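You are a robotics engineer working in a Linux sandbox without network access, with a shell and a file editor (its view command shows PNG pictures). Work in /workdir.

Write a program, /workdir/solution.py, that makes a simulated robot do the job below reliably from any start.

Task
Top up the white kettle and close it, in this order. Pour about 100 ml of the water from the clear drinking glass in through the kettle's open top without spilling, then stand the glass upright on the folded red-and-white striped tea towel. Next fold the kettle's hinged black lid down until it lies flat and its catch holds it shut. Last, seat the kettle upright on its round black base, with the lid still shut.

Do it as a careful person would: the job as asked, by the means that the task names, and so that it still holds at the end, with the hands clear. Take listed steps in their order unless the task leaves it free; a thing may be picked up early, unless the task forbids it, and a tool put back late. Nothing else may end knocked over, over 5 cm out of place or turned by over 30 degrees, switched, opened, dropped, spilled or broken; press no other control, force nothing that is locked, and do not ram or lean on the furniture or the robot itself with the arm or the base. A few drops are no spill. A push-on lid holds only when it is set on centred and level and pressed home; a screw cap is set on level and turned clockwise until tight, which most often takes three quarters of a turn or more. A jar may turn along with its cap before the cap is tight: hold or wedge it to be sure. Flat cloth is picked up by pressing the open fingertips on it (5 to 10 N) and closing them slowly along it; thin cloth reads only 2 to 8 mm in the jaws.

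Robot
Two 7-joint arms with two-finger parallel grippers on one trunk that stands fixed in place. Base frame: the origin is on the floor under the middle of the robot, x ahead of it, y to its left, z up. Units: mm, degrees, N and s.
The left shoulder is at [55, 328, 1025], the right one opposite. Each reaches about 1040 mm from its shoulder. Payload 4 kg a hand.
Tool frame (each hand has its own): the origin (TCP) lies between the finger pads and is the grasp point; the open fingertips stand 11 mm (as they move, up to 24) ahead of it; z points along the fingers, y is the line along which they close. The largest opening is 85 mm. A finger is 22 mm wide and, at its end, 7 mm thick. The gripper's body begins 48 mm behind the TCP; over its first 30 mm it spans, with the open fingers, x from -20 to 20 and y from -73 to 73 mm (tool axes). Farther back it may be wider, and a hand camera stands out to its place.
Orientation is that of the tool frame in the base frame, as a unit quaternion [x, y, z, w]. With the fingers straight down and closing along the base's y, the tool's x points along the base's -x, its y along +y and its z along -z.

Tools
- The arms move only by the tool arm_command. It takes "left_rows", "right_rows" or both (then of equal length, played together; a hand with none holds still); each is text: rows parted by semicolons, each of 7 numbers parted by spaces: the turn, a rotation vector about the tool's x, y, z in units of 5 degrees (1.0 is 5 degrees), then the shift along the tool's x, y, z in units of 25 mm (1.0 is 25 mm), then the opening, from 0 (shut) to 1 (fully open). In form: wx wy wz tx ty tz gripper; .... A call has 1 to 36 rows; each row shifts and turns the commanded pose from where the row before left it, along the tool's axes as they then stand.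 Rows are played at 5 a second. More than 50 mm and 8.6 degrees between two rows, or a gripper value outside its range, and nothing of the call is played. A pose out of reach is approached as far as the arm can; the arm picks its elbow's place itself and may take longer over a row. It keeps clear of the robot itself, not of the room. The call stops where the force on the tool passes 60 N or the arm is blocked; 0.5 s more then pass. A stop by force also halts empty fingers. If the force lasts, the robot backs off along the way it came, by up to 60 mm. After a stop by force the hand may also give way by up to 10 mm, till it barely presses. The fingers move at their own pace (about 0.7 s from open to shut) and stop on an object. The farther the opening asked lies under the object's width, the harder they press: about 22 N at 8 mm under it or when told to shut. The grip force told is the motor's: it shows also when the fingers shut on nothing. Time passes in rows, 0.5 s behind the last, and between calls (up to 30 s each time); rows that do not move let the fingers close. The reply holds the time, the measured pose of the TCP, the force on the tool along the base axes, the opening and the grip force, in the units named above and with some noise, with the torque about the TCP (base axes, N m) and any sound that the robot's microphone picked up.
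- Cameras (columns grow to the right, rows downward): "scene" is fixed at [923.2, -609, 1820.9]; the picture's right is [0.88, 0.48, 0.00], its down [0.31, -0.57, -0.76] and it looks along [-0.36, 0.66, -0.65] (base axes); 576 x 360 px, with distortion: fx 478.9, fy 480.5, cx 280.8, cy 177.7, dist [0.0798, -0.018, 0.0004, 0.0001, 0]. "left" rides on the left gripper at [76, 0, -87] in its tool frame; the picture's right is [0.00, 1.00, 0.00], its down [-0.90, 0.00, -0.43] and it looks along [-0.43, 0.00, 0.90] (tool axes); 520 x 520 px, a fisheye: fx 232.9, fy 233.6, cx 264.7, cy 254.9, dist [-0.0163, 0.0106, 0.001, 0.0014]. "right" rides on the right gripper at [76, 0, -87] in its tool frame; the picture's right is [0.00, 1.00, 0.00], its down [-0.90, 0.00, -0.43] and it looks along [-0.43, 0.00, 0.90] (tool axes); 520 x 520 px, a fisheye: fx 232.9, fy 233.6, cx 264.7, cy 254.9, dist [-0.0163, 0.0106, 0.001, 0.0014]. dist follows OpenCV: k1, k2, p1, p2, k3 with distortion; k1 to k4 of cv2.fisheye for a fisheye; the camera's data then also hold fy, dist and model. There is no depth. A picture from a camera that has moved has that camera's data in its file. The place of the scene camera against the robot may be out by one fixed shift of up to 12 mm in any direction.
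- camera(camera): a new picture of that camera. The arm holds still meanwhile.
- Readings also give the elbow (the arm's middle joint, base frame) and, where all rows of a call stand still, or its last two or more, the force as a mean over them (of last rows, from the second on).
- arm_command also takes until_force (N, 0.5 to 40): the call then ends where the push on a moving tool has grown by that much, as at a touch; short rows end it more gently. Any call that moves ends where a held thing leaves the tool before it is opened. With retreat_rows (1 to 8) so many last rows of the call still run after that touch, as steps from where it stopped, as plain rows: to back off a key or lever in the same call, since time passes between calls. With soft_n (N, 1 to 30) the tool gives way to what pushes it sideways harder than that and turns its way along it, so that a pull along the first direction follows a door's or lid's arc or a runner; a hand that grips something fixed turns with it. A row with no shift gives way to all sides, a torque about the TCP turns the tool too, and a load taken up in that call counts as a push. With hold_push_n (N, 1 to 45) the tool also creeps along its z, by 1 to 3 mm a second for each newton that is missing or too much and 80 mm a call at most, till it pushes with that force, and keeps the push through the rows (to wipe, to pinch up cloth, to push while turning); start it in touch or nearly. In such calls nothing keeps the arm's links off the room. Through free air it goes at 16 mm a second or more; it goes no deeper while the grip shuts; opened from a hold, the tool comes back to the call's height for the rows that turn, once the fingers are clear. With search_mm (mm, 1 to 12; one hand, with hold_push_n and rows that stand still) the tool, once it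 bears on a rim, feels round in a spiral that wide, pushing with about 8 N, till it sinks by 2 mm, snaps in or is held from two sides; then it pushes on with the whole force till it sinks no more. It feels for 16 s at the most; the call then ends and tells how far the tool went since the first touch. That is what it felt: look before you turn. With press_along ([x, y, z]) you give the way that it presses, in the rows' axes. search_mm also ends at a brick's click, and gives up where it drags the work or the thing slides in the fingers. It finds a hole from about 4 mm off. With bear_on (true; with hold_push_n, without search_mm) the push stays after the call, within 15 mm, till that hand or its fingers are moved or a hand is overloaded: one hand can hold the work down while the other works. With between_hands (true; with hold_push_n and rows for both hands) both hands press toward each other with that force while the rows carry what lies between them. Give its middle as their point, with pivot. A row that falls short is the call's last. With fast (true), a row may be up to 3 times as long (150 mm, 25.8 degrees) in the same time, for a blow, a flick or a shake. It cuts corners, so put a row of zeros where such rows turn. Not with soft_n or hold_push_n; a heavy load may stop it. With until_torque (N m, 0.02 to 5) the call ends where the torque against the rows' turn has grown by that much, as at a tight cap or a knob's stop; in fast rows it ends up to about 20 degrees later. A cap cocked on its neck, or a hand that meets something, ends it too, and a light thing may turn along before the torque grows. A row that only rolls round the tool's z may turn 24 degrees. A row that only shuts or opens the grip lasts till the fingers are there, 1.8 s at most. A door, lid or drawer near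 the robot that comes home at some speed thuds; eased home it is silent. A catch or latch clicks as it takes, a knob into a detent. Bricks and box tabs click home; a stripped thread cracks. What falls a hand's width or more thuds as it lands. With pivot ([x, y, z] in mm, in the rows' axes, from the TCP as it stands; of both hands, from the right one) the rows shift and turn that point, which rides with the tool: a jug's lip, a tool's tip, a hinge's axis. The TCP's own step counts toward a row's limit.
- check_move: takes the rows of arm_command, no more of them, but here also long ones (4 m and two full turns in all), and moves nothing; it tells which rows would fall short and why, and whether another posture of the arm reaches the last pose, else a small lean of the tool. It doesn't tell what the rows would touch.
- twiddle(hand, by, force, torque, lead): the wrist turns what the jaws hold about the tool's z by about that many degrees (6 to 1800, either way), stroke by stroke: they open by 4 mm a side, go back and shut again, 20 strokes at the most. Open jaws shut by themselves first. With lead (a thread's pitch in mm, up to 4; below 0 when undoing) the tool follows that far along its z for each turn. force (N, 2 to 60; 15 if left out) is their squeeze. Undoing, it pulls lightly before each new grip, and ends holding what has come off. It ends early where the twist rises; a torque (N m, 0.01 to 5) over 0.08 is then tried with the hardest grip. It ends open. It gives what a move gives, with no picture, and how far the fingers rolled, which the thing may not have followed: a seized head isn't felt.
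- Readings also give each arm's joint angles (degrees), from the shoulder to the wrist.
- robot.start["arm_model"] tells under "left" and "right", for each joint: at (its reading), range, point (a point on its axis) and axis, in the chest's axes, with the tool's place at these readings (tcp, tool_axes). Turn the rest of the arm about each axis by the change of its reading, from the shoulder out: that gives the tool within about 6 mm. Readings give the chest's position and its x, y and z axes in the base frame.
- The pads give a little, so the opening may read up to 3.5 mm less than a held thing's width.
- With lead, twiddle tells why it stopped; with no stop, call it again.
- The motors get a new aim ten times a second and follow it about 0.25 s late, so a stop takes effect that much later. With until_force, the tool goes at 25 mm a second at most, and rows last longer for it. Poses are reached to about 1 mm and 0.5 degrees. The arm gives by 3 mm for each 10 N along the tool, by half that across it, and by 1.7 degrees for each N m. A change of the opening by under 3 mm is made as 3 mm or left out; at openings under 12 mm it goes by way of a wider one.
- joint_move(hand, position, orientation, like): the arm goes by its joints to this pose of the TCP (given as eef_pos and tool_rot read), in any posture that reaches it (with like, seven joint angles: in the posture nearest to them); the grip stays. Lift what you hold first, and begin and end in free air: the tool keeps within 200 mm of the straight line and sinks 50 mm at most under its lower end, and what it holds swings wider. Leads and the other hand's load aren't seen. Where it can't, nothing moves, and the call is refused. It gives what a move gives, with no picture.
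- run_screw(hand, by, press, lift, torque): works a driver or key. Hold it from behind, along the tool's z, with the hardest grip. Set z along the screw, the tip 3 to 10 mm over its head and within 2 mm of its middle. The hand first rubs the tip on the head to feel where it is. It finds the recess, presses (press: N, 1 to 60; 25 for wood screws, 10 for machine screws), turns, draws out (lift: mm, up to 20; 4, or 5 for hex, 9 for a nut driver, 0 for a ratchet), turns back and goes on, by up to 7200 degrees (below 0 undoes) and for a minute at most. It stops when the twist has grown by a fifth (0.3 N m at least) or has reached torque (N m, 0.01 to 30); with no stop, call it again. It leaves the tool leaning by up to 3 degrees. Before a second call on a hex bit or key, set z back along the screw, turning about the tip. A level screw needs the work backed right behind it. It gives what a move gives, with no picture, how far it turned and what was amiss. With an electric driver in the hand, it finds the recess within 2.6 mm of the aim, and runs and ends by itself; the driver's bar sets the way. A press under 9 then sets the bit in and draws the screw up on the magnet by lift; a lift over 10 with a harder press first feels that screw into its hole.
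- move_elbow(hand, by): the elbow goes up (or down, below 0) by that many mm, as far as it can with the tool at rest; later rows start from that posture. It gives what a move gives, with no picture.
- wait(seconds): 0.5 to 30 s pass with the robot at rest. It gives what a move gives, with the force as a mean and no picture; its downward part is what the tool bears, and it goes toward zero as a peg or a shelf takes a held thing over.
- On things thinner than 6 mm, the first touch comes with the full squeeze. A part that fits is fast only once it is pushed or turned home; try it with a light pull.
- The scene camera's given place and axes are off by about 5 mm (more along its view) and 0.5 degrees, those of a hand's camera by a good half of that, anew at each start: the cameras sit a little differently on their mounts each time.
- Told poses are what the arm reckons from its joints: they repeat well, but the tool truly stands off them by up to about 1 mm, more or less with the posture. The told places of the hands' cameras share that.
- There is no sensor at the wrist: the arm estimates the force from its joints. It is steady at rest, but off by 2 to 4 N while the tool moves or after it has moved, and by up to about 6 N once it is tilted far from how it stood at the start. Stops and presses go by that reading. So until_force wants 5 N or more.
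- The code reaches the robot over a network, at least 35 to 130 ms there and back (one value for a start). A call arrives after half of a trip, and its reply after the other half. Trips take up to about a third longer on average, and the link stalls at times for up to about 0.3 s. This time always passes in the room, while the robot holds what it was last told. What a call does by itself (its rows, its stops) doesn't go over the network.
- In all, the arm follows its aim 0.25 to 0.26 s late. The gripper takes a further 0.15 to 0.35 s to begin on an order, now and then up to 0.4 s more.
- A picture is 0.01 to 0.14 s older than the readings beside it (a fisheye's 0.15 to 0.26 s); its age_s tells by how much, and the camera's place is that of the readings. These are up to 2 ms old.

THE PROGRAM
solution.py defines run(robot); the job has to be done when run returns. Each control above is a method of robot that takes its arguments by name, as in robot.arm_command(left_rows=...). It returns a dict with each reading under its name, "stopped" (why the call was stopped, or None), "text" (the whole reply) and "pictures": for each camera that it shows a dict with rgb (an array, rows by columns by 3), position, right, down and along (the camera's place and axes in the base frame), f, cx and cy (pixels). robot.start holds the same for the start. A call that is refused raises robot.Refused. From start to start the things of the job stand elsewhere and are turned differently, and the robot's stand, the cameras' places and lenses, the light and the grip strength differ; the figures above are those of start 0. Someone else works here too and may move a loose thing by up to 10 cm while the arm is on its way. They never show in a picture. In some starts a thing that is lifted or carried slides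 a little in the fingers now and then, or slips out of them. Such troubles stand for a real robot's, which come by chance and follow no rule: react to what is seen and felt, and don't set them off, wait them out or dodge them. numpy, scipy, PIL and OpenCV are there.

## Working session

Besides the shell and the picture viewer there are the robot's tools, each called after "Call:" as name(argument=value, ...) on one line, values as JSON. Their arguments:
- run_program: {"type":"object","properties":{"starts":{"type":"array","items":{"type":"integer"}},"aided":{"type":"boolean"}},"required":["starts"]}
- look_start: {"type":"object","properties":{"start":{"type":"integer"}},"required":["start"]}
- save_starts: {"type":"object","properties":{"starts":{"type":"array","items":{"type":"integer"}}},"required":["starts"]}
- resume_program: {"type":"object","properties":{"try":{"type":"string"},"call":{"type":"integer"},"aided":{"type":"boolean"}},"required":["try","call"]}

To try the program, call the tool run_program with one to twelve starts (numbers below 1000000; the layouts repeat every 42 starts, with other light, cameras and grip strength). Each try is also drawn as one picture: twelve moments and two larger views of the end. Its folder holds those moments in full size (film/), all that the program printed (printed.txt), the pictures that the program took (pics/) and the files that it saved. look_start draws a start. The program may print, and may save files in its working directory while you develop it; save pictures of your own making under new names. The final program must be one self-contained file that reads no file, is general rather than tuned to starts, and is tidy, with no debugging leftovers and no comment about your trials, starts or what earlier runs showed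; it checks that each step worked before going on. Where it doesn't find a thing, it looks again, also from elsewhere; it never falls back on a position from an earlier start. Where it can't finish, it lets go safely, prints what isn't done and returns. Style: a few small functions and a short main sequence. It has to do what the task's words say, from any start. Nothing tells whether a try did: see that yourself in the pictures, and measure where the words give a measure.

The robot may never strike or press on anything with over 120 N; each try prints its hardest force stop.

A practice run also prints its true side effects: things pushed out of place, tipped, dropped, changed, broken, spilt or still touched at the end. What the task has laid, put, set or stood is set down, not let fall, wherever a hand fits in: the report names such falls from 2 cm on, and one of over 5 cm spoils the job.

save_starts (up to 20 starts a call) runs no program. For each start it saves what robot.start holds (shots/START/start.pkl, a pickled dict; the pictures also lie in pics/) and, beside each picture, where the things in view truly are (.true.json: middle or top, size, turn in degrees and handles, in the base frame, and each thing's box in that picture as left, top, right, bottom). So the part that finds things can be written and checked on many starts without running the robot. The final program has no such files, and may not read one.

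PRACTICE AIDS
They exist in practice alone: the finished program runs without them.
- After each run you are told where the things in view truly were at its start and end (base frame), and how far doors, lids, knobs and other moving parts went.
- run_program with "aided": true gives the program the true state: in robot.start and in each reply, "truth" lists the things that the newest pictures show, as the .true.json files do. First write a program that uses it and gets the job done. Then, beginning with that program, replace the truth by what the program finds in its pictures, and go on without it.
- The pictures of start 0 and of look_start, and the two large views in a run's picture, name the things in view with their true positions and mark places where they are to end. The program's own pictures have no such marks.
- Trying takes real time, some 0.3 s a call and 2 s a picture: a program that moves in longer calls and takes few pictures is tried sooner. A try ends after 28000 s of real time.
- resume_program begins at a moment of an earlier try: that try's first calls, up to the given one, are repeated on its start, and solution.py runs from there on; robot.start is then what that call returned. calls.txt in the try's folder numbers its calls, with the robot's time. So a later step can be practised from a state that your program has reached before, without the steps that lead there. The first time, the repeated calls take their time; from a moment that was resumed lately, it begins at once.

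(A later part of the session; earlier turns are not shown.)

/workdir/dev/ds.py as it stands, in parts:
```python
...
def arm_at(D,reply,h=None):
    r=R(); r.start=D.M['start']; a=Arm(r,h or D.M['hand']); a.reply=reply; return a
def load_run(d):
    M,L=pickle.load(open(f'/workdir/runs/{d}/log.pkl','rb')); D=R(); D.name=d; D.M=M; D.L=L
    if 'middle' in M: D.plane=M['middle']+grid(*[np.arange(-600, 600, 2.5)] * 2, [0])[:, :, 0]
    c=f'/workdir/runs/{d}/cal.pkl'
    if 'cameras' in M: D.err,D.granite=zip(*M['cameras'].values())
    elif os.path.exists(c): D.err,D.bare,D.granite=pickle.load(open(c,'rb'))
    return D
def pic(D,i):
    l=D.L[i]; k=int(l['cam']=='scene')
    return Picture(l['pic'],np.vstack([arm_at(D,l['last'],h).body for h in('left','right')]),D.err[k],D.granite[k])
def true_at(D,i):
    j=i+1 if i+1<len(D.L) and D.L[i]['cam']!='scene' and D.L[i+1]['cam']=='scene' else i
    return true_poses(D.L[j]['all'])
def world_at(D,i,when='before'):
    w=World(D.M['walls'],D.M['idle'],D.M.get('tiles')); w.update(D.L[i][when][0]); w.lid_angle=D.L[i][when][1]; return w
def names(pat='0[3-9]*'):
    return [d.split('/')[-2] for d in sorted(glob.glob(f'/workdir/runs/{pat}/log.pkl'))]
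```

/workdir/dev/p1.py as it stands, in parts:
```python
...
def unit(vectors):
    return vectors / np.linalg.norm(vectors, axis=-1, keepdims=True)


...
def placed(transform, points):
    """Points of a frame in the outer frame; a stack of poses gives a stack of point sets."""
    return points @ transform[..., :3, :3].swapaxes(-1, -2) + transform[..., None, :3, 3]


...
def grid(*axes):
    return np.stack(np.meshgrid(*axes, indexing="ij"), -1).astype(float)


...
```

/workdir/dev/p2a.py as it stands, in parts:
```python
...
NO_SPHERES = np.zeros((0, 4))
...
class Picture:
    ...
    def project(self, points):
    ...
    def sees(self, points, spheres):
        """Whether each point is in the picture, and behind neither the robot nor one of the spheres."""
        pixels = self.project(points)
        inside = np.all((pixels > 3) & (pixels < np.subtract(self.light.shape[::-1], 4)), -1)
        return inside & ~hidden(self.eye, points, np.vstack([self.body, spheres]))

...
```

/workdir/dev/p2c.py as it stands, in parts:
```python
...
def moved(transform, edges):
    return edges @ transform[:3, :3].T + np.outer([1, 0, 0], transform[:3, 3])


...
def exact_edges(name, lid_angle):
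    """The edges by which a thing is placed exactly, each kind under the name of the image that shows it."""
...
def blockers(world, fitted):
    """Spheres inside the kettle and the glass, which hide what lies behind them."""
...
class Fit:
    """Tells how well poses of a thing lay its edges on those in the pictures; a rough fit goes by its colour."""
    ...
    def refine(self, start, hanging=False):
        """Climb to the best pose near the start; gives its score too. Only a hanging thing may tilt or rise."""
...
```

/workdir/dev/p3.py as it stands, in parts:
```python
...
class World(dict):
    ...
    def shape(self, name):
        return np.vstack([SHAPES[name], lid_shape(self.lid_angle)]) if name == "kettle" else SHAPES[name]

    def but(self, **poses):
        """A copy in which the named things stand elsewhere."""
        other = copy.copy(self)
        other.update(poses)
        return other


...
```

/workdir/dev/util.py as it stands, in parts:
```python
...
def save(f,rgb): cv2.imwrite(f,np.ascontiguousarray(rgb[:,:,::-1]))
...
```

Call:
run_program(starts=[4200,4202,4204,4206,4208,4209,4210,4211,4212,4213,4215,4216], aided=true)

```text
start 4200: the program ran to its end; ended at 479 s after 352 calls; force stops 0; side effects: none; picture: runs/039_start4200/film.png
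truly, at the start (base frame, mm): drinking glass middle [615.0, -91.0, 956.0], turned 109.0 degrees; kettle middle [823.0, 133.0, 1008.0], turned -12.0 degrees; folded tea towel middle [562.0, 224.0, 918.0], turned 54.0 degrees; kettle lid middle [844.0, 129.0, 1166.0], turned to 81.8 degrees (shut 0.0, open 82.0); kettle base top [959.0, 317.0, 927.0], turned -64.0 degrees
truly, at the end (base frame, mm): drinking glass middle [553.0, 213.0, 973.0], turned 129.0 degrees; kettle middle [778.0, 176.0, 1008.0], turned 33.0 degrees; folded tea towel middle [562.0, 224.0, 918.0], turned 53.0 degrees; kettle lid middle [796.0, 188.0, 1166.0], turned to 81.8 degrees (shut 0.0, open 82.0); kettle base top [959.0, 317.0, 927.0], turned -64.0 degrees; kettle switch middle [851.0, 108.0, 932.0], turned to 0.0 degrees (shut 0.0, open 14.0); kettle base cord middle [1002.0, 268.0, 970.0]; kettle base middle [959.0, 317.0, 921.0], turned 26.0 degrees; top kitchen unit drawer middle [725.0, 199.0, 787.0], slid to 0.0 (shut 0.0, open 475.0); kettle base plug middle [1088.0, 140.0, 1080.0], turned -90.0 degrees; washing-up liquid cap middle [1008.0, -69.0, 1091.0], turned -90.0 degrees; empty condensed milk tin middle [1030.0, 30.0, 951.0], turned -180.0 degrees; bottle of washing-up liquid middle [1008.0, -69.0, 1002.0], turned -90.0 degrees
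truly, parts that move: kettle lid turns from 0 (shut) to 82 (open) degrees: 81.8 at the start, 81.8 to 82 on the way, 81.8 at the end; kettle switch turns from 0 (shut) to 14 (open) degrees: 0 at the start, 0 to 0 on the way, 0 at the end; top kitchen unit drawer slides from 0 (shut) to 475 (open) mm: 0 at the start, 0 to 0 on the way, 0 at the end; second kitchen unit drawer slides from 0 (shut) to 475 (open) mm: 0 at the start, 0 to 0 on the way, 0 at the end
l w2 unwind water 198 -> 97 at 62.7 ERR32 gl 6 seats [-2. 12.] arrange [60.  0.] arrange [ 0. 45.] unwind arrange [  0. -53.] arrange [ 0. 45.] arrange [  0. -53.] arrange [ 0. 45.] arrange [  0. -53.] arrange [ 0. 45.] FAILED Unfinished('there is no clear way to the kettle') [('shut_lid', 1310), ('approach', 1179)] END [-208.7 -159. ] z -17.0 tilt 0 cpu47

start 4202: the program ran to its end; ended at 360 s after 245 calls; force stops 0; side effects: none; picture: runs/039_start4202/film.png
truly, at the start (base frame, mm): drinking glass middle [715.0, 531.0, 956.0], turned -93.0 degrees; kettle middle [395.0, 530.0, 1008.0], turned -100.0 degrees; folded tea towel middle [156.0, 651.0, 918.0], turned -43.0 degrees; kettle lid middle [392.0, 509.0, 1166.0], turned to 81.8 degrees (shut 0.0, open 82.0); kettle base top [343.0, 811.0, 927.0], turned -138.0 degrees; kettle switch middle [296.0, 524.0, 932.0], turned to 0.0 degrees (shut 0.0, open 14.0); top kitchen unit drawer middle [408.0, 618.0, 787.0], slid to 0.0 (shut 0.0, open 475.0)
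truly, at the end (base frame, mm): drinking glass middle [161.0, 635.0, 973.0], turned -34.0 degrees; kettle middle [374.0, 801.0, 1024.0], turned -12.0 degrees; folded tea towel middle [156.0, 651.0, 918.0], turned -43.0 degrees; kettle lid middle [347.0, 807.0, 1125.0], turned to -0.0 degrees (shut 0.0, open 82.0); kettle switch middle [377.0, 701.0, 948.0], turned to 0.0 degrees (shut 0.0, open 14.0); kettle base middle [343.0, 811.0, 921.0], turned -48.0 degrees; top kitchen unit drawer middle [408.0, 618.0, 787.0], slid to 0.0 (shut 0.0, open 475.0); kettle base cord middle [570.0, 837.0, 958.0]; kettle base plug middle [705.0, 833.0, 1080.0], turned -45.0 degrees; second kitchen unit drawer middle [408.0, 618.0, 642.0], slid to 0.0 (shut 0.0, open 475.0); empty condensed milk tin middle [742.0, 714.0, 951.0], turned -135.0 degrees
truly, parts that move: kettle lid turns from 0 (shut) to 82 (open) degrees: 81.8 at the start, -0 to 81.9 on the way, -0 at the end; kettle switch turns from 0 (shut) to 14 (open) degrees: 0 at the start, 0 to 0 on the way, 0 at the end; top kitchen unit drawer slides from 0 (shut) to 475 (open) mm: 0 at the start, 0 to 0 on the way, 0 at the end; tap spout turns from 0 (shut) to 60 (open) degrees: 0 at the start, 0 to 0 on the way, 0 at the end; tap lever turns from 0 (shut) to 40 (open) degrees: -0 at the start, -0 to -0 on the way, -0 at the end; second kitchen unit drawer slides from 0 (shut) to 475 (open) mm: 0 at the start, 0 to 0 on the way, 0 at the end
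l w2 arrange [ 0. 38.] arrange [ 0. 45.] ERR14 gl 6 unwind MOVED18 to 33 ERR18 to 37 water 162 -> 65 at 69.9 UNSEEN36 to ERR36 to 37 MOVED38 to 27 UNSEEN40 to seats [20. 20.] [172 click] seats [20. 20.] lift 14 short 0 ERR58 ke 6/2 ERR60 ke 6/3 off [ 1.5 -1.3 16.9] F5 final [-0.3 -4.3] END [-1.3 -3.1] z -1.0 tilt 0 cpu75

start 4204: the program ran to its end; ended at 333 s after 229 calls; force stops 0; side effects: none; picture: runs/039_start4204/film.png
truly, at the start (base frame, mm): drinking glass middle [640.0, -130.0, 956.0], turned -3.0 degrees; kettle middle [864.0, 2.0, 1008.0], turned -98.0 degrees; folded tea towel middle [605.0, 136.0, 918.0], turned -46.0 degrees; kettle lid middle [861.0, -20.0, 1166.0], turned to 81.8 degrees (shut 0.0, open 82.0); kettle base top [888.0, 303.0, 927.0], turned 54.0 degrees
truly, at the end (base frame, mm): drinking glass middle [605.0, 137.0, 973.0], turned -1.0 degrees; kettle middle [884.0, 273.0, 1024.0], turned -107.0 degrees; folded tea towel middle [605.0, 136.0, 918.0], turned -46.0 degrees; kettle lid middle [893.0, 300.0, 1125.0], turned to -0.0 degrees (shut 0.0, open 82.0); kettle switch middle [784.0, 279.0, 948.0], turned to 0.0 degrees (shut 0.0, open 14.0); kettle base middle [888.0, 303.0, 921.0], turned 144.0 degrees; kettle base cord middle [943.0, 188.0, 975.0]; top kitchen unit drawer middle [725.0, 199.0, 787.0], slid to 0.0 (shut 0.0, open 475.0); kettle base plug middle [1088.0, 140.0, 1080.0], turned -90.0 degrees; empty condensed milk tin middle [1030.0, 30.0, 951.0], turned -180.0 degrees; washing-up liquid cap middle [1008.0, -69.0, 1091.0], turned -90.0 degrees; bottle of washing-up liquid middle [1008.0, -69.0, 1002.0], turned -90.0 degrees; second kitchen unit drawer middle [725.0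, 199.0, 642.0], slid to 0.0 (shut 0.0, open 475.0)
truly, parts that move: kettle lid turns from 0 (shut) to 82 (open) degrees: 81.8 at the start, -0 to 82 on the way, -0 at the end; kettle switch turns from 0 (shut) to 14 (open) degrees: 0 at the start, 0 to 0 on the way, 0 at the end; top kitchen unit drawer slides from 0 (shut) to 475 (open) mm: 0 at the start, 0 to 0 on the way, 0 at the end; second kitchen unit drawer slides from 0 (shut) to 475 (open) mm: 0 at the start, 0 to 0 on the way, 0 at the end; tap spout turns from 0 (shut) to 60 (open) degrees: 0 at the start, 0 to 0 on the way, 0 at the end
l w2 unwind water 176 -> 79 at 66.9 seats [20. 20.] arrange [  0. -15.] [144 click] MOVED40 gl 27 ERR40 gl 28 seats [20. 20.] lift 16 short 0 ERR52 ba 6 off [ 0.5  1.  16.5] F11 MOVED58 gl 116 ERR58 gl 143 final [0.7 2. ] END [5.6 1.6] z -1.0 tilt 0 cpu49

start 4206: the program ran to its end; ended at 452 s after 319 calls; force stops 0; side effects: none; picture: runs/039_start4206/film.png
truly, at the start (base frame, mm): drinking glass middle [578.0, -30.0, 956.0], turned 70.0 degrees; kettle middle [781.0, 143.0, 1008.0], turned 2.0 degrees; folded tea towel middle [705.0, 362.0, 918.0], turned 129.0 degrees; kettle lid middle [803.0, 144.0, 1166.0], turned to 81.8 degrees (shut 0.0, open 82.0)
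truly, at the end (base frame, mm): drinking glass middle [691.0, 321.0, 973.0], turned 92.0 degrees; kettle middle [929.0, 430.0, 1024.0], turned -83.0 degrees; folded tea towel middle [705.0, 362.0, 918.0], turned 129.0 degrees; kettle lid middle [926.0, 458.0, 1125.0], turned to -0.0 degrees (shut 0.0, open 82.0); kettle base top [926.0, 457.0, 927.0], turned -180.0 degrees; kettle switch middle [836.0, 395.0, 948.0], turned to 0.0 degrees (shut 0.0, open 14.0); kettle base middle [926.0, 457.0, 921.0], turned -90.0 degrees; kettle base cord middle [1051.0, 301.0, 951.0]; top kitchen unit drawer middle [725.0, 249.0, 787.0], slid to 0.0 (shut 0.0, open 475.0); kettle base plug middle [1088.0, 190.0, 1080.0], turned -90.0 degrees; empty condensed milk tin middle [1030.0, 80.0, 951.0], turned -180.0 degrees
truly, parts that move: kettle lid turns from 0 (shut) to 82 (open) degrees: 81.8 at the start, -0 to 81.9 on the way, -0 at the end; kettle switch turns from 0 (shut) to 14 (open) degrees: 0 at the start, 0 to 0 on the way, 0 at the end; top kitchen unit drawer slides from 0 (shut) to 475 (open) mm: 0 at the start, 0 to 0 on the way, 0 at the end; second kitchen unit drawer slides from 0 (shut) to 475 (open) mm: 0 at the start, 0 to 0 on the way, 0 at the end; tap spout turns from 0 (shut) to 60 (open) degrees: 0 at the start, 0 to 0 on the way, 0 at the end
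l w2 ODD bottle [572.6 105.1] ODD tin [472.9  74.2] unwind UNSEEN8 gl water 145 -> 44 at 73.8 MOVED32 to 20 ERR32 to 28 ERR34 to 43 UNSEEN36 gl MOVED36 to 36 seats [  8. -62.] arrange [  0. -38.] arrange [  0. -30.] unwind [201 click] ERR50 ke 6/2 seats [  9. -62.] arrange [  0. -15.] unwind lift 15 short 15 ERR70 ke 6/2 off [ 0.1 -0.1 19.5] F10 final [-1.3  3.3] END [-1.   5.8] z -1.0 tilt 0 cpu69

start 4208: the program ran to its end; ended at 621 s after 421 calls; force stops 0; side effects: kettle base was pushed out of place; picture: runs/039_start4208/film.png
truly, at the start (base frame, mm): drinking glass middle [676.0, 146.0, 956.0], turned -49.0 degrees; kettle middle [893.0, 94.0, 1008.0], turned 7.0 degrees; folded tea towel middle [625.0, 324.0, 918.0], turned 100.0 degrees; kettle lid middle [915.0, 97.0, 1166.0], turned to 81.8 degrees (shut 0.0, open 82.0); kettle base top [1003.0, 325.0, 927.0], turned -87.0 degrees
truly, at the end (base frame, mm): drinking glass middle [631.0, 323.0, 973.0], turned -36.0 degrees; kettle middle [1032.0, 354.0, 1028.0], turned 116.0 degrees; folded tea towel middle [625.0, 324.0, 918.0], turned 100.0 degrees; kettle lid middle [1049.0, 331.0, 1128.0], turned to -0.0 degrees (shut 0.0, open 82.0); kettle base middle [1059.0, 331.0, 921.0], turned -7.0 degrees; kettle base cord middle [1114.0, 280.0, 967.0]; kettle base plug middle [1138.0, 140.0, 1080.0], turned -90.0 degrees; top kitchen unit drawer middle [775.0, 199.0, 787.0], slid to 0.0 (shut 0.0, open 475.0); empty condensed milk tin middle [1080.0, 30.0, 951.0], turned -180.0 degrees; washing-up liquid cap middle [1058.0, -69.0, 1091.0], turned -90.0 degrees; bottle of washing-up liquid middle [1058.0, -69.0, 1002.0], turned -90.0 degrees
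truly, parts that move: kettle lid turns from 0 (shut) to 82 (open) degrees: 81.8 at the start, -0 to 81.9 on the way, -0 at the end; kettle switch turns from 0 (shut) to 14 (open) degrees: 0 at the start, 0 to 0 on the way, 0 at the end; top kitchen unit drawer slides from 0 (shut) to 475 (open) mm: 0 at the start, 0 to 0 on the way, 0 at the end; second kitchen unit drawer slides from 0 (shut) to 475 (open) mm: 0 at the start, 0 to 0 on the way, 0 at the end
 againl w2 unwind water 180 -> 82 at 66.1 seats [-60. -10.] arrange [60.  0.] unwind arrange [60. -0.] arrange [ 0. 60.] arrange [ 0. 60.] arrange [ 0. 30.] [261 click] seats [-60. -10.] unwind lift 17 short 60 cannot cannot cannot cannot ERR70 ba 10 MOVED72 ba 17 off [-25.   -6.   23.9] F8 MOVED76 ba 16 off [-17.7  -7.2  23.5] F5 off [-11.3 -10.8  21.7] F2 off [-16.2  -7.1  21.6] F3 off [-15.8  -6.3  21.3] F3 LID20 ERR98 ke 5/3 LID62 ERR100 ke 5/3 ERR102 ba 7 final [-15.    0.8] seats [-60. -71.] FAILED Unfinished('there is no clear way to the kettle') [('seat_kettle', 1384), ('hook_kettle', 1328), ('approach', 1179)] END [-17.1  -8.8] z 3.0 tilt 3 cpu135

start 4209: the program ran to its end; ended at 203 s after 136 calls; force stops 0; side effects: cream glass is still touched; picture: runs/039_start4209/film.png
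truly, at the start (base frame, mm): drinking glass middle [673.0, -64.0, 956.0], turned 83.0 degrees; kettle middle [679.0, 100.0, 1008.0], turned -168.0 degrees; folded tea towel middle [612.0, 430.0, 918.0], turned -6.0 degrees; kettle lid middle [658.0, 95.0, 1166.0], turned to 81.8 degrees (shut 0.0, open 82.0); kettle base top [913.0, 342.0, 927.0], turned 4.0 degrees; kettle switch middle [636.0, 189.0, 932.0], turned to 0.0 degrees (shut 0.0, open 14.0); top kitchen unit drawer middle [725.0, 249.0, 787.0], slid to 0.0 (shut 0.0, open 475.0)
truly, at the end (base frame, mm): drinking glass middle [612.0, 201.0, 1217.0], turned 69.0 degrees; kettle middle [699.0, 140.0, 1008.0], turned 110.0 degrees; folded tea towel middle [612.0, 430.0, 918.0], turned -6.0 degrees; kettle lid middle [691.0, 160.0, 1166.0], turned to 82.0 degrees (shut 0.0, open 82.0); kettle base top [913.0, 342.0, 927.0], turned 4.0 degrees; kettle base cord middle [956.0, 274.0, 971.0]; top kitchen unit drawer middle [725.0, 249.0, 787.0], slid to 0.0 (shut 0.0, open 475.0); kettle base middle [913.0, 342.0, 921.0], turned 94.0 degrees
truly, parts that move: kettle lid turns from 0 (shut) to 82 (open) degrees: 81.8 at the start, 81.8 to 82 on the way, 82 at the end; kettle switch turns from 0 (shut) to 14 (open) degrees: 0 at the start, 0 to 0 on the way, 0 at the end; top kitchen unit drawer slides from 0 (shut) to 475 (open) mm: 0 at the start, 0 to 0 on the way, 0 at the end; second kitchen unit drawer slides from 0 (shut) to 475 (open) mm: 0 at the start, 0 to 0 on the way, 0 at the end
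l w2 arrange [  0. -38.] arrange [  0. -45.] LID0 LID82 UNSEEN20 ke REFUSED REFUSED FAILED Unfinished('the arm stopped: stopped in row 4 (left hand): the arm was blocked (upper arm on something outside); the commanded pos [('travel', 1147), ('take', 225), ('go', 266), ('check', 260)] END [-202.7 -233. ] z -17.0 tilt 0 cpu32

start 4210: the program ran to its end; ended at 305 s after 210 calls; force stops 0; side effects: none; picture: runs/039_start4210/film.png
truly, at the start (base frame, mm): drinking glass middle [453.0, -473.0, 956.0], turned 138.0 degrees; kettle middle [638.0, -555.0, 1008.0], turned -147.0 degrees; folded tea towel middle [593.0, -257.0, 918.0], turned 89.0 degrees; kettle lid middle [620.0, -567.0, 1166.0], turned to 81.8 degrees (shut 0.0, open 82.0); kettle base top [903.0, -444.0, 927.0], turned -46.0 degrees; kettle switch middle [566.0, -487.0, 932.0], turned to 0.0 degrees (shut 0.0, open 14.0); top kitchen unit drawer middle [653.0, -372.0, 787.0], slid to 0.0 (shut 0.0, open 475.0)
truly, at the end (base frame, mm): drinking glass middle [593.0, -269.0, 973.0], turned 47.0 degrees; kettle middle [883.0, -466.0, 1028.0], turned -148.0 degrees; folded tea towel middle [593.0, -257.0, 918.0], turned 89.0 degrees; kettle lid middle [912.0, -451.0, 1128.0], turned to -0.0 degrees (shut 0.0, open 82.0); kettle base top [901.0, -454.0, 927.0], turned -42.0 degrees; kettle switch middle [807.0, -397.0, 956.0], turned to 0.0 degrees (shut 0.0, open 14.0); kettle base middle [901.0, -454.0, 921.0], turned 48.0 degrees; kettle base cord middle [854.0, -531.0, 959.0]; kettle base plug middle [868.0, -670.0, 1080.0], turned -135.0 degrees; top kitchen unit drawer middle [653.0, -372.0, 787.0], slid to 0.0 (shut 0.0, open 475.0); empty condensed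 milk tin middle [750.0, -707.0, 951.0], turned 135.0 degrees
truly, parts that move: kettle lid turns from 0 (shut) to 82 (open) degrees: 81.8 at the start, -0 to 81.8 on the way, -0 at the end; kettle switch turns from 0 (shut) to 14 (open) degrees: 0 at the start, 0 to 0 on the way, 0 at the end; top kitchen unit drawer slides from 0 (shut) to 475 (open) mm: 0 at the start, 0 to 0 on the way, 0 at the end; tap spout turns from 0 (shut) to 60 (open) degrees: 0 at the start, 0 to 0 on the way, 0 at the end; tap lever turns from 0 (shut) to 40 (open) degrees: -0 at the start, -0 to -0 on the way, -0 at the end; second kitchen unit drawer slides from 0 (shut) to 475 (open) mm: 0 at the start, 0 to 0 on the way, 0 at the end
 againr w2 unwind ERR14 gl 9 water 193 -> 94 at 63.6 seats [20. 20.] [134 click] seats [20. 20.] lift 16 short 0 UNSEEN48 ba ERR48 ba 7 UNSEEN50 ba ERR50 ba 10 off [ 3.4 -1.6 23.7] F6 ERR52 ke 7/3 LID62 final [7.2 3.7] END [5.2 5.5] z 3.0 tilt 3 cpu52

start 4211: the program ran to its end; ended at 213 s after 141 calls; force stops 0; side effects: none; picture: runs/039_start4211/film.png
truly, at the start (base frame, mm): drinking glass middle [670.0, -66.0, 956.0], turned 63.0 degrees; kettle middle [840.0, 53.0, 1008.0], turned 97.0 degrees; folded tea towel middle [556.0, 152.0, 918.0], turned 6.0 degrees; kettle lid middle [837.0, 75.0, 1166.0], turned to 81.8 degrees (shut 0.0, open 82.0); kettle base top [880.0, 346.0, 927.0], turned 89.0 degrees
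truly, at the end (base frame, mm): drinking glass middle [562.0, 145.0, 973.0], turned 72.0 degrees; kettle middle [840.0, 53.0, 1008.0], turned 97.0 degrees; folded tea towel middle [556.0, 152.0, 918.0], turned 6.0 degrees; kettle lid middle [843.0, 25.0, 1109.0], turned to -0.0 degrees (shut 0.0, open 82.0); kettle base top [880.0, 346.0, 927.0], turned 89.0 degrees; kettle switch middle [934.0, 88.0, 932.0], turned to 0.0 degrees (shut 0.0, open 14.0); washing-up liquid cap middle [1008.0, -69.0, 1091.0], turned -90.0 degrees; bottle of washing-up liquid middle [1008.0, -69.0, 1002.0], turned -90.0 degrees; kettle base cord middle [957.0, 176.0, 968.0]; empty condensed milk tin middle [1030.0, 30.0, 951.0], turned -180.0 degrees; top kitchen unit drawer middle [725.0, 199.0, 787.0], slid to 0.0 (shut 0.0, open 475.0); plug middle [1022.0, -243.0, 926.0], turned -90.0 degrees; kettle base plug middle [1088.0, 140.0, 1080.0], turned -90.0 degrees; kettle base middle [880.0, 346.0, 921.0], turned 179.0 degrees
truly, parts that move: kettle lid turns from 0 (shut) to 82 (open) degrees: 81.8 at the start, -0 to 81.8 on the way, -0 at the end; kettle switch turns from 0 (shut) to 14 (open) degrees: 0 at the start, 0 to 0 on the way, 0 at the end; top kitchen unit drawer slides from 0 (shut) to 475 (open) mm: 0 at the start, 0 to 0 on the way, 0 at the end; tap spout turns from 0 (shut) to 60 (open) degrees: 0 at the start, 0 to 0 on the way, 0 at the end; second kitchen unit drawer slides from 0 (shut) to 475 (open) mm: 0 at the start, 0 to 0 on the way, 0 at the end
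 againl w2 ODD tin [419.5 122.5] unwind water 151 -> 52 at 72.4 seats [20. 20.] [121 click] seats [20. 20.] FAILED Unfinished('there is no clear way to the kettle') [('seat_kettle', 1384), ('hook_kettle', 1328), ('approach', 1179)] END [ -36.  -325.8] z -17.0 tilt 0 cpu44

start 4212: the program ran to its end; ended at 316 s after 214 calls; force stops 0; side effects: none; picture: runs/039_start4212/film.png
truly, at the start (base frame, mm): drinking glass middle [574.0, 56.0, 956.0], turned 51.0 degrees; kettle middle [821.0, 60.0, 1008.0], turned 92.0 degrees; folded tea towel middle [557.0, 337.0, 918.0], turned -164.0 degrees; kettle lid middle [819.0, 82.0, 1166.0], turned to 81.8 degrees (shut 0.0, open 82.0); kettle base top [910.0, 306.0, 927.0], turned -82.0 degrees
truly, at the end (base frame, mm): drinking glass middle [550.0, 332.0, 973.0], turned 56.0 degrees; kettle middle [902.0, 327.0, 1027.0], turned 128.0 degrees; folded tea towel middle [557.0, 337.0, 918.0], turned -164.0 degrees; kettle lid middle [914.0, 303.0, 1128.0], turned to -0.0 degrees (shut 0.0, open 82.0); kettle base middle [922.0, 298.0, 921.0], turned -1.0 degrees; kettle base cord middle [1006.0, 255.0, 959.0]; kettle base plug middle [1088.0, 140.0, 1080.0], turned -90.0 degrees; top kitchen unit drawer middle [725.0, 199.0, 787.0], slid to 0.0 (shut 0.0, open 475.0); empty condensed milk tin middle [1030.0, 30.0, 951.0], turned -180.0 degrees; washing-up liquid cap middle [1008.0, -69.0, 1091.0], turned -90.0 degrees; bottle of washing-up liquid middle [1008.0, -69.0, 1002.0], turned -90.0 degrees; second kitchen unit drawer middle [725.0, 199.0, 642.0], slid to 0.0 (shut 0.0, open 475.0)
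truly, parts that move: kettle lid turns from 0 (shut) to 82 (open) degrees: 81.8 at the start, -0 to 81.8 on the way, -0 at the end; top kitchen unit drawer slides from 0 (shut) to 475 (open) mm: 0 at the start, 0 to 0 on the way, 0 at the end; kettle switch turns from 0 (shut) to 14 (open) degrees: 0 at the start, 0 to 0 on the way, 0 at the end; second kitchen unit drawer slides from 0 (shut) to 475 (open) mm: 0 at the start, 0 to 0 on the way, 0 at the end; tap spout turns from 0 (shut) to 60 (open) degrees: 0 at the start, 0 to 0 on the way, 0 at the end
l w2 unwind water 145 -> 45 at 73.8 seats [20. 20.] [113 click] seats [20. 20.] lift 16 short 0 ERR48 ke 5/2 ERR48 ba 6 off [-6.3  9.2 21.2] F10 off [ 6.   2.7 20.9] F8 off [ 5.8  1.9 21.9] F9 off [ 3.3  1.3 21.1] F9 ERR62 ke 8/4 ERR64 ke 7/3 final [-0.7  0.8] END [5.5 4.7] z 2.0 tilt 3 cpu68

start 4213: the program ran to its end; ended at 418 s after 282 calls; force stops 0; side effects: none; picture: runs/039_start4213/film.png
truly, at the start (base frame, mm): drinking glass middle [656.0, -9.0, 956.0], turned 131.0 degrees; kettle middle [862.0, -67.0, 1008.0], turned -100.0 degrees; folded tea towel middle [606.0, 317.0, 918.0], turned 131.0 degrees; kettle lid middle [859.0, -88.0, 1166.0], turned to 81.8 degrees (shut 0.0, open 82.0); kettle base top [889.0, 242.0, 927.0], turned 120.0 degrees
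truly, at the end (base frame, mm): drinking glass middle [599.0, 316.0, 973.0], turned 131.0 degrees; kettle middle [799.0, 15.0, 1008.0], turned 125.0 degrees; folded tea towel middle [606.0, 317.0, 918.0], turned 132.0 degrees; kettle lid middle [815.0, -8.0, 1109.0], turned to -0.0 degrees (shut 0.0, open 82.0); washing-up liquid cap middle [1008.0, -69.0, 1091.0], turned -90.0 degrees; bottle of washing-up liquid middle [1008.0, -69.0, 1002.0], turned -90.0 degrees; kettle base cord middle [998.0, 105.0, 958.0]; empty condensed milk tin middle [1030.0, 30.0, 951.0], turned 180.0 degrees; kettle base plug middle [1088.0, 140.0, 1080.0], turned -90.0 degrees; kettle base middle [889.0, 242.0, 921.0], turned -150.0 degrees; plug middle [1022.0, -243.0, 926.0], turned -90.0 degrees; tap spout middle [950.0, -433.0, 1182.0], turned to 0.0 degrees (shut 0.0, open 60.0)
truly, parts that move: kettle lid turns from 0 (shut) to 82 (open) degrees: 81.8 at the start, -0 to 81.9 on the way, -0 at the end; kettle switch turns from 0 (shut) to 14 (open) degrees: 0 at the start, 0 to 0 on the way, 0 at the end; top kitchen unit drawer slides from 0 (shut) to 475 (open) mm: 0 at the start, 0 to 0 on the way, 0 at the end; second kitchen unit drawer slides from 0 (shut) to 475 (open) mm: 0 at the start, 0 to 0 on the way, 0 at the end; tap spout turns from 0 (shut) to 60 (open) degrees: 0 at the start, 0 to 0 on the way, 0 at the end; tap lever turns from 0 (shut) to 40 (open) degrees: -0 at the start, -0 to -0 on the way, -0 at the end
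l w2 unwind water 163 -> 70 at 69.7 seats [20. 20.] arrange [  0. -45.] arrange [  0. -45.] arrange [60.  0.] arrange [  0. -45.] MOVED48 gl 25 ERR48 gl 26 [249 click] LID82 LID82 LID0 LID82 FAILED Unfinished('the lid does not stay shut') [('shut_lid', 1320)] END [ -71.1 -254. ] z -17.0 tilt 0 cpu45

start 4215: the program ran to its end; ended at 313 s after 205 calls; force stops 0; side effects: none; picture: runs/039_start4215/film.png
truly, at the start (base frame, mm): drinking glass middle [432.0, 472.0, 956.0], turned -49.0 degrees; kettle middle [620.0, 570.0, 1008.0], turned -45.0 degrees; folded tea towel middle [300.0, 601.0, 918.0], turned 142.0 degrees; kettle lid middle [636.0, 555.0, 1166.0], turned to 81.8 degrees (shut 0.0, open 82.0); kettle base top [392.0, 832.0, 927.0], turned 132.0 degrees; kettle switch middle [569.0, 484.0, 932.0], turned to 0.0 degrees (shut 0.0, open 14.0); top kitchen unit drawer middle [408.0, 618.0, 787.0], slid to 0.0 (shut 0.0, open 475.0)
truly, at the end (base frame, mm): drinking glass middle [305.0, 592.0, 973.0], turned -28.0 degrees; kettle middle [416.0, 816.0, 1024.0], turned -34.0 degrees; folded tea towel middle [300.0, 601.0, 918.0], turned 142.0 degrees; kettle lid middle [393.0, 832.0, 1125.0], turned to -0.0 degrees (shut 0.0, open 82.0); kettle switch middle [382.0, 723.0, 948.0], turned to 0.0 degrees (shut 0.0, open 14.0); kettle base middle [392.0, 832.0, 921.0], turned -138.0 degrees; kettle base cord middle [573.0, 772.0, 971.0]; top kitchen unit drawer middle [408.0, 618.0, 787.0], slid to 0.0 (shut 0.0, open 475.0); kettle base plug middle [705.0, 833.0, 1080.0], turned -45.0 degrees; empty condensed milk tin middle [742.0, 714.0, 951.0], turned -135.0 degrees; second kitchen unit drawer middle [408.0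, 618.0, 642.0], slid to 0.0 (shut 0.0, open 475.0)
truly, parts that move: kettle lid turns from 0 (shut) to 82 (open) degrees: 81.8 at the start, -0 to 81.8 on the way, -0 at the end; kettle switch turns from 0 (shut) to 14 (open) degrees: 0 at the start, 0 to 0 on the way, 0 at the end; top kitchen unit drawer slides from 0 (shut) to 475 (open) mm: 0 at the start, 0 to 0 on the way, 0 at the end; tap spout turns from 0 (shut) to 60 (open) degrees: 0 at the start, 0 to 0 on the way, 0 at the end; second kitchen unit drawer slides from 0 (shut) to 475 (open) mm: 0 at the start, 0 to 0 on the way, 0 at the end
 againl w2 ODD bottle [546.1  72.6] unwind MOVED10 bo 29 ERR10 gl 11 water 200 -> 100 at 62.3 seats [20. 20.] [140 click] UNSEEN38 ke seats [20. 20.] LID20 lift 15 short 0 UNSEEN48 ba UNSEEN50 ba UNSEEN52 ba off [ 0.2  0.9 15.7] F12 LID0 final [-2.9 -0. ] END [-3.4  2.5] z -1.0 tilt 0 cpu56

start 4216: the program ran to its end; ended at 384 s after 250 calls; force stops 0; side effects: none; picture: runs/039_start4216/film.png
truly, at the start (base frame, mm): drinking glass middle [595.0, 43.0, 956.0], turned -58.0 degrees; kettle middle [865.0, 145.0, 1008.0], turned -98.0 degrees; folded tea towel middle [611.0, 413.0, 918.0], turned 164.0 degrees; kettle lid middle [862.0, 123.0, 1166.0], turned to 81.8 degrees (shut 0.0, open 82.0); kettle base top [895.0, 386.0, 927.0], turned 81.0 degrees
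truly, at the end (base frame, mm): drinking glass middle [617.0, 405.0, 973.0], turned -39.0 degrees; kettle middle [899.0, 360.0, 1024.0], turned -96.0 degrees; folded tea towel middle [611.0, 413.0, 918.0], turned 164.0 degrees; kettle lid middle [902.0, 388.0, 1125.0], turned to -0.0 degrees (shut 0.0, open 82.0); kettle base top [902.0, 397.0, 927.0], turned 83.0 degrees; kettle switch middle [801.0, 346.0, 948.0], turned to 0.0 degrees (shut 0.0, open 14.0); kettle base middle [902.0, 397.0, 921.0], turned 173.0 degrees; kettle base cord middle [961.0, 230.0, 973.0]; top kitchen unit drawer middle [725.0, 249.0, 787.0], slid to 0.0 (shut 0.0, open 475.0); kettle base plug middle [1088.0, 190.0, 1080.0], turned -90.0 degrees; empty condensed milk tin middle [1030.0, 80.0, 951.0], turned -180.0 degrees; washing-up liquid cap middle [1008.0, -19.0, 1091.0], turned -90.0 degrees; bottle of washing-up liquid middle [1008.0, -19.0, 1002.0], turned -90.0 degrees; second kitchen unit drawer middle [725.0, 249.0, 642.0], slid to 0.0 (shut 0.0, open 475.0)
truly, parts that move: kettle lid turns from 0 (shut) to 82 (open) degrees: 81.8 at the start, -0 to 81.8 on the way, -0 at the end; kettle switch turns from 0 (shut) to 14 (open) degrees: 0 at the start, 0 to 0 on the way, 0 at the end; top kitchen unit drawer slides from 0 (shut) to 475 (open) mm: 0 at the start, 0 to 0 on the way, 0 at the end; second kitchen unit drawer slides from 0 (shut) to 475 (open) mm: 0 at the start, 0 to 0 on the way, 0 at the end; tap spout turns from 0 (shut) to 60 (open) degrees: 0 at the start, 0 to 0 on the way, 0 at the end
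 againl w2 ODD tin [452.4  98.9] unwind water 157 -> 63 at 71.0 seats [20. 20.] [139 click] seats [20. 20.] lift 14 short 0 MOVED46 ba 90 ERR46 ba 90 MOVED48 ba 128 ERR48 ba 208 MOVED50 ba 207 ERR54 ke 5/6 ERR56 ke 2/7 off [ 2.1  6.8 25.4] F-13 ERR58 ke 2/7 ERR60 ba 6 off [ 4.8  9.9 17.1] F-8 ERR62 ba 7 off [ 1.1 -3.5 13.9] F0 ERR68 ke 6/2 final [-1.2 -7.3] END [ 0.4 -4.2] z -1.0 tilt 0 cpu86
```

```bash
cd /workdir/dev; cat > lk.py <<'E'
from ov import *
# lk.py run:index:name ... -> hand+scene overlays of the program's answer, with scores at before/after/truth
ims=[]
for a in sys.argv[1:]:
    d,i,n=a.split(':'); i=int(i); d=names('*_start'+d)[-1] if '_' not in d else d; D=load_run(d); W=true_at(D,i)
    wb,wa=world_at(D,i),world_at(D,i,'after'); ps=[pic(D,i),pic(D,i+1)]
    if D.L[i]['load']: wb[D.L[i]['load'][0]]=wa[D.L[i]['load'][0]]
    sc=lambda P,pp=ps:Fit(pp,wb,n).refine(P)[0]
    print(a,D.L[i]['where'],'before %.0f after %.0f'%(sc(wb[n]),sc(wa[n])),'truth %.0f (%.0f+%.0f)'%(sc(W[n]),sc(W[n],ps[:1]),sc(W[n],ps[1:])) if n in W else '')
    for p in ps:
        im=np.clip(255*(p.data['rgb']/255.)**0.7,0,255).astype(np.uint8); s=400/im.shape[0] if im.shape[0]==520 else 1.6
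        c=p.project(wa[n][None,:3,3])[0]; o=np.zeros(2) if im.shape[0]==520 else 200-s*c
        im=cv2.warpAffine(im,np.array([[s,0,o[0]],[0,s,o[1]]]),(400,400))
        for P,col in ((wa[n],(255,0,0)),)+(((W[n],(0,255,0)),) if n in W else ()):
            E=moved(P,np.vstack(list(exact_edges(n,wa.lid_angle).values()))); E=E[np.abs(np.sum(unit(E[:,0]-p.eye)*E[:,2],1))<0.065]; E=E[p.sees(E[:,0],blockers(wb.but(**{n:P}),n))]
            for u in p.project(E[:,0])*s+o: cv2.circle(im,tuple(np.round(u*16).astype(int)),12,col,-1,cv2.LINE_AA,4)
        cv2.putText(im,a,(2,14),0,0.5,(255,255,0),1); ims.append(im)
util.save('v.png',util.grid(ims,4))
E
python lk.py 4216:46:base 4216:48:base 4202:18:towel 4202:36:towel 4206:32:towel 4204:58:glass
```

```text
4216:46:base ['seat_kettle', 'lower_kettle', 'approach', 'observe', 'observe'] before 12 after 28 truth 13 (1+12)
4216:48:base ['seat_kettle', 'lower_kettle', 'approach', 'observe', 'observe'] before -2 after 39 truth 32 (-1+32)
4202:18:towel ['take_glass', 'observe', 'observe'] before 74 after 110 truth 69 (0+69)
4202:36:towel ['stand_glass', 'approach', 'observe', 'observe'] before 69 after 69 truth 61 (14+46)
4206:32:towel ['stand_glass', 'approach', 'observe', 'observe'] before 117 after 136 truth 105 (3+82)
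4204:58:glass ['seat_kettle', 'inspect', 'approach', 'observe', 'observe'] before 0 after 51 truth 10 (0+10)
```

View /workdir/dev/v.png

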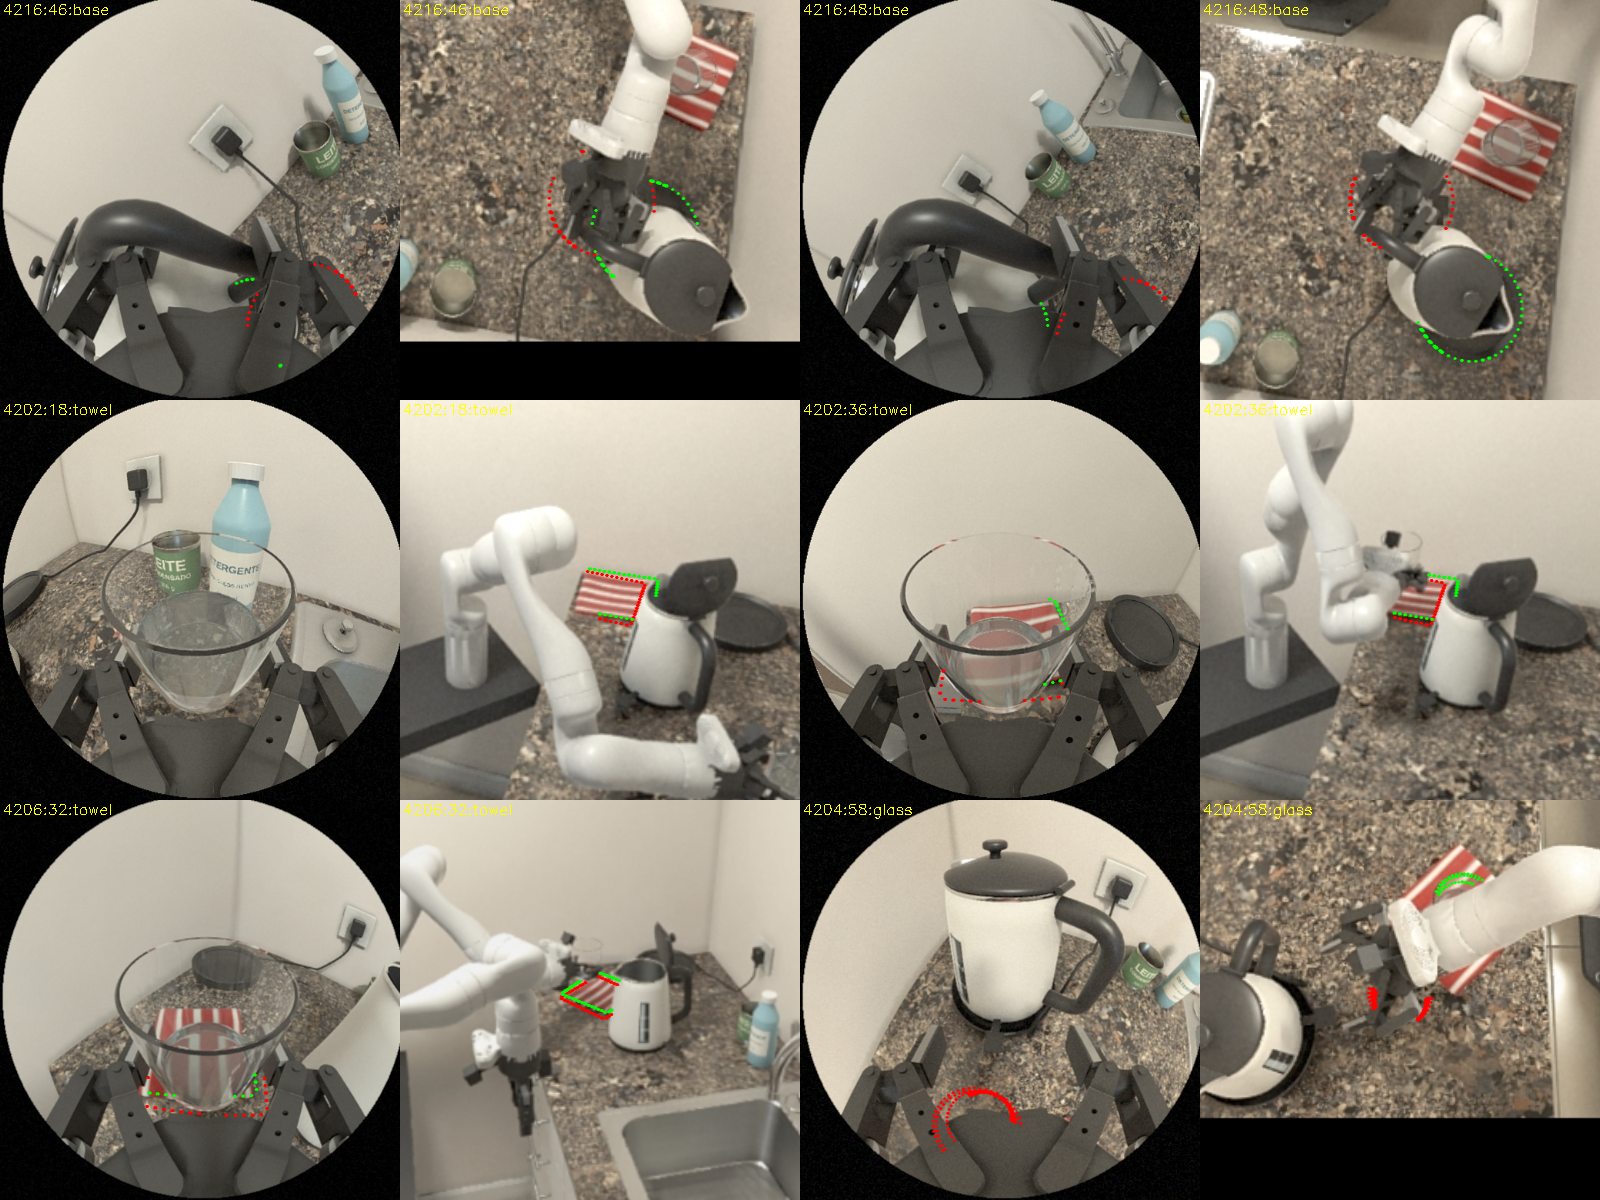

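```bash
cd /workdir/dev; python - <<'E'
from ds import *
for s in ('4213','4209'):
    D=load_run('039_start'+s)
    print([(i,l['where'][0],l['after'][1]) for i,l in enumerate(D.L) if 'after' in l and i%2==0 and l['after'][1]!=l['before'][1]])
E
python lk.py 4213:50:kettle 4213:52:kettle 4213:56:kettle 4209:16:kettle 4209:18:kettle 4209:20:kettle
```

```text
[(52, 'shut_lid', np.float64(82.0)), (56, 'shut_lid', np.float64(82.0)), (58, 'shut_lid', np.float64(0.0)), (60, 'shut_lid', np.float64(82.0))]
[(10, 'take_glass', np.float64(0.0)), (12, 'take_glass', np.float64(82.0))]
4213:50:kettle ['shut_lid', 'approach', 'observe', 'observe'] before 452 after 452 truth 450 (190+260)
4213:52:kettle ['shut_lid', 'observe', 'observe'] before 249 after 252 truth 249 (7+235)
4213:56:kettle ['shut_lid', 'observe', 'observe'] before 251 after 253 truth 251 (8+236)
4209:16:kettle ['take_glass', 'approach', 'observe', 'observe'] before 289 after 289 truth 288 (50+247)
4209:18:kettle ['take_glass', 'observe', 'observe'] before 218 after 218 truth 217 (18+200)
4209:20:kettle ['pour', 'approach', 'observe', 'observe'] before 146 after 146 truth 148 (8+162)
```

View /workdir/dev/v.png

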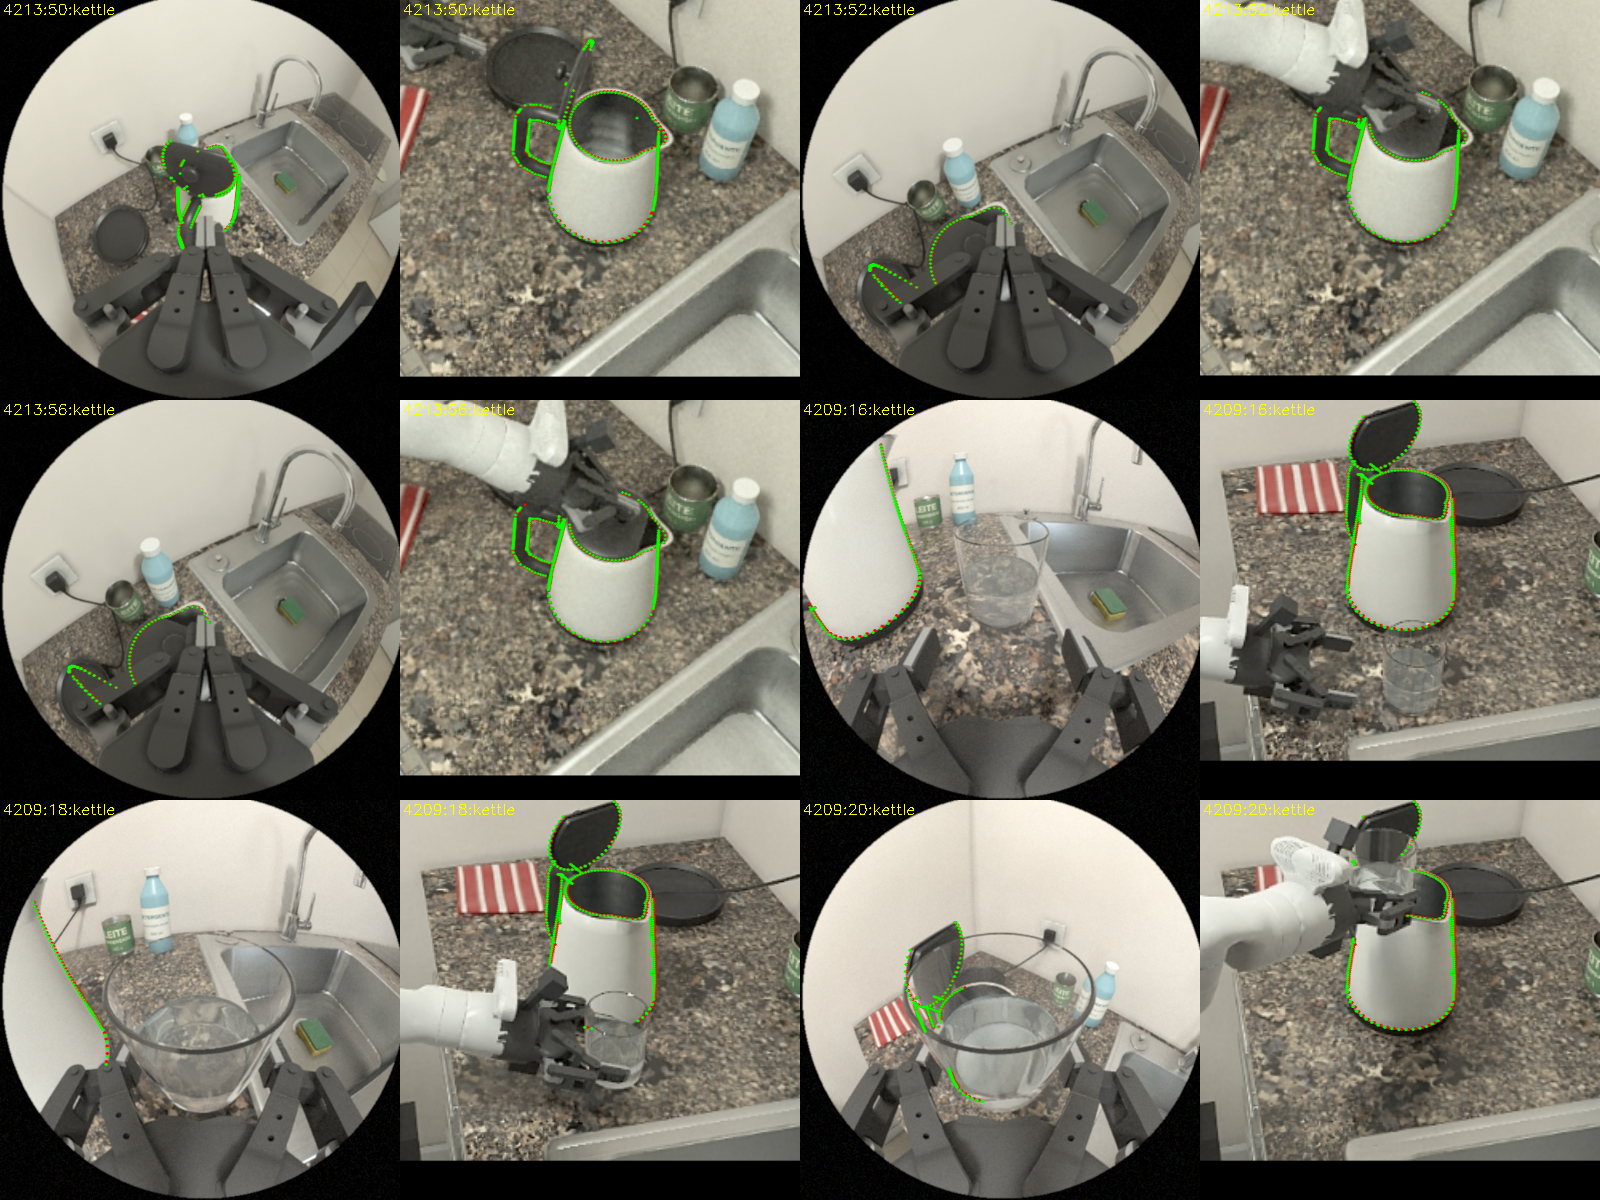

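```bash
cd /workdir/dev; cat > mk1.py <<'E'
from ds import *
def rays(p,st=2):
    h,w=p.light.shape; u,v=np.meshgrid(np.arange(0,w,st),np.arange(0,h,st)); x=(u-p.data['cx'])/p.data['f']; y=(v-p.data['cy'])/p.data['fy']; r=np.hypot(x,y)+1e-9
    if p.data['model']=='fisheye': d=np.stack([np.sin(r)*x/r,np.sin(r)*y/r,np.cos(r)],-1)
    else: s=1/(1+p.data['dist'][0]*r*r); d=unit(np.stack([x*s,y*s,1+0*x],-1))
    return p.eye+2000*d@p.camera[:3,:3].T
ims=[]
for d,i in (('039_start4216',46),('039_start4202',18),('039_start4204',58),('039_start4213',52),('039_start4209',10),('039_start4213',48)):
    D=load_run(d)
    for j in (i,i+1):
        p=pic(D,j); m=~p.sees(rays(p),NO_SPHERES); im=np.clip(255*(p.data['rgb']/255.)**0.6,0,255).astype(np.uint8); m=cv2.resize(m.astype(np.uint8),im.shape[1::-1],interpolation=0)
        im[cv2.morphologyEx(m,cv2.MORPH_GRADIENT,np.ones((2,2)))>0]=(255,0,0)
        if j==i: im=cv2.resize(im,(400,400),interpolation=cv2.INTER_AREA)
        else: c=p.project(placed(arm_at(D,D.L[j]['last']).pose,np.array([[0,0,-120.]])))[0]; im=cv2.warpAffine(im,np.array([[1.7,0,200-1.7*c[0]],[0,1.7,200-1.7*c[1]]]),(400,400))
        ims.append(im)
util.save('v.png',util.grid(ims,4))
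E
python mk1.py
```

```text
(no output)
```

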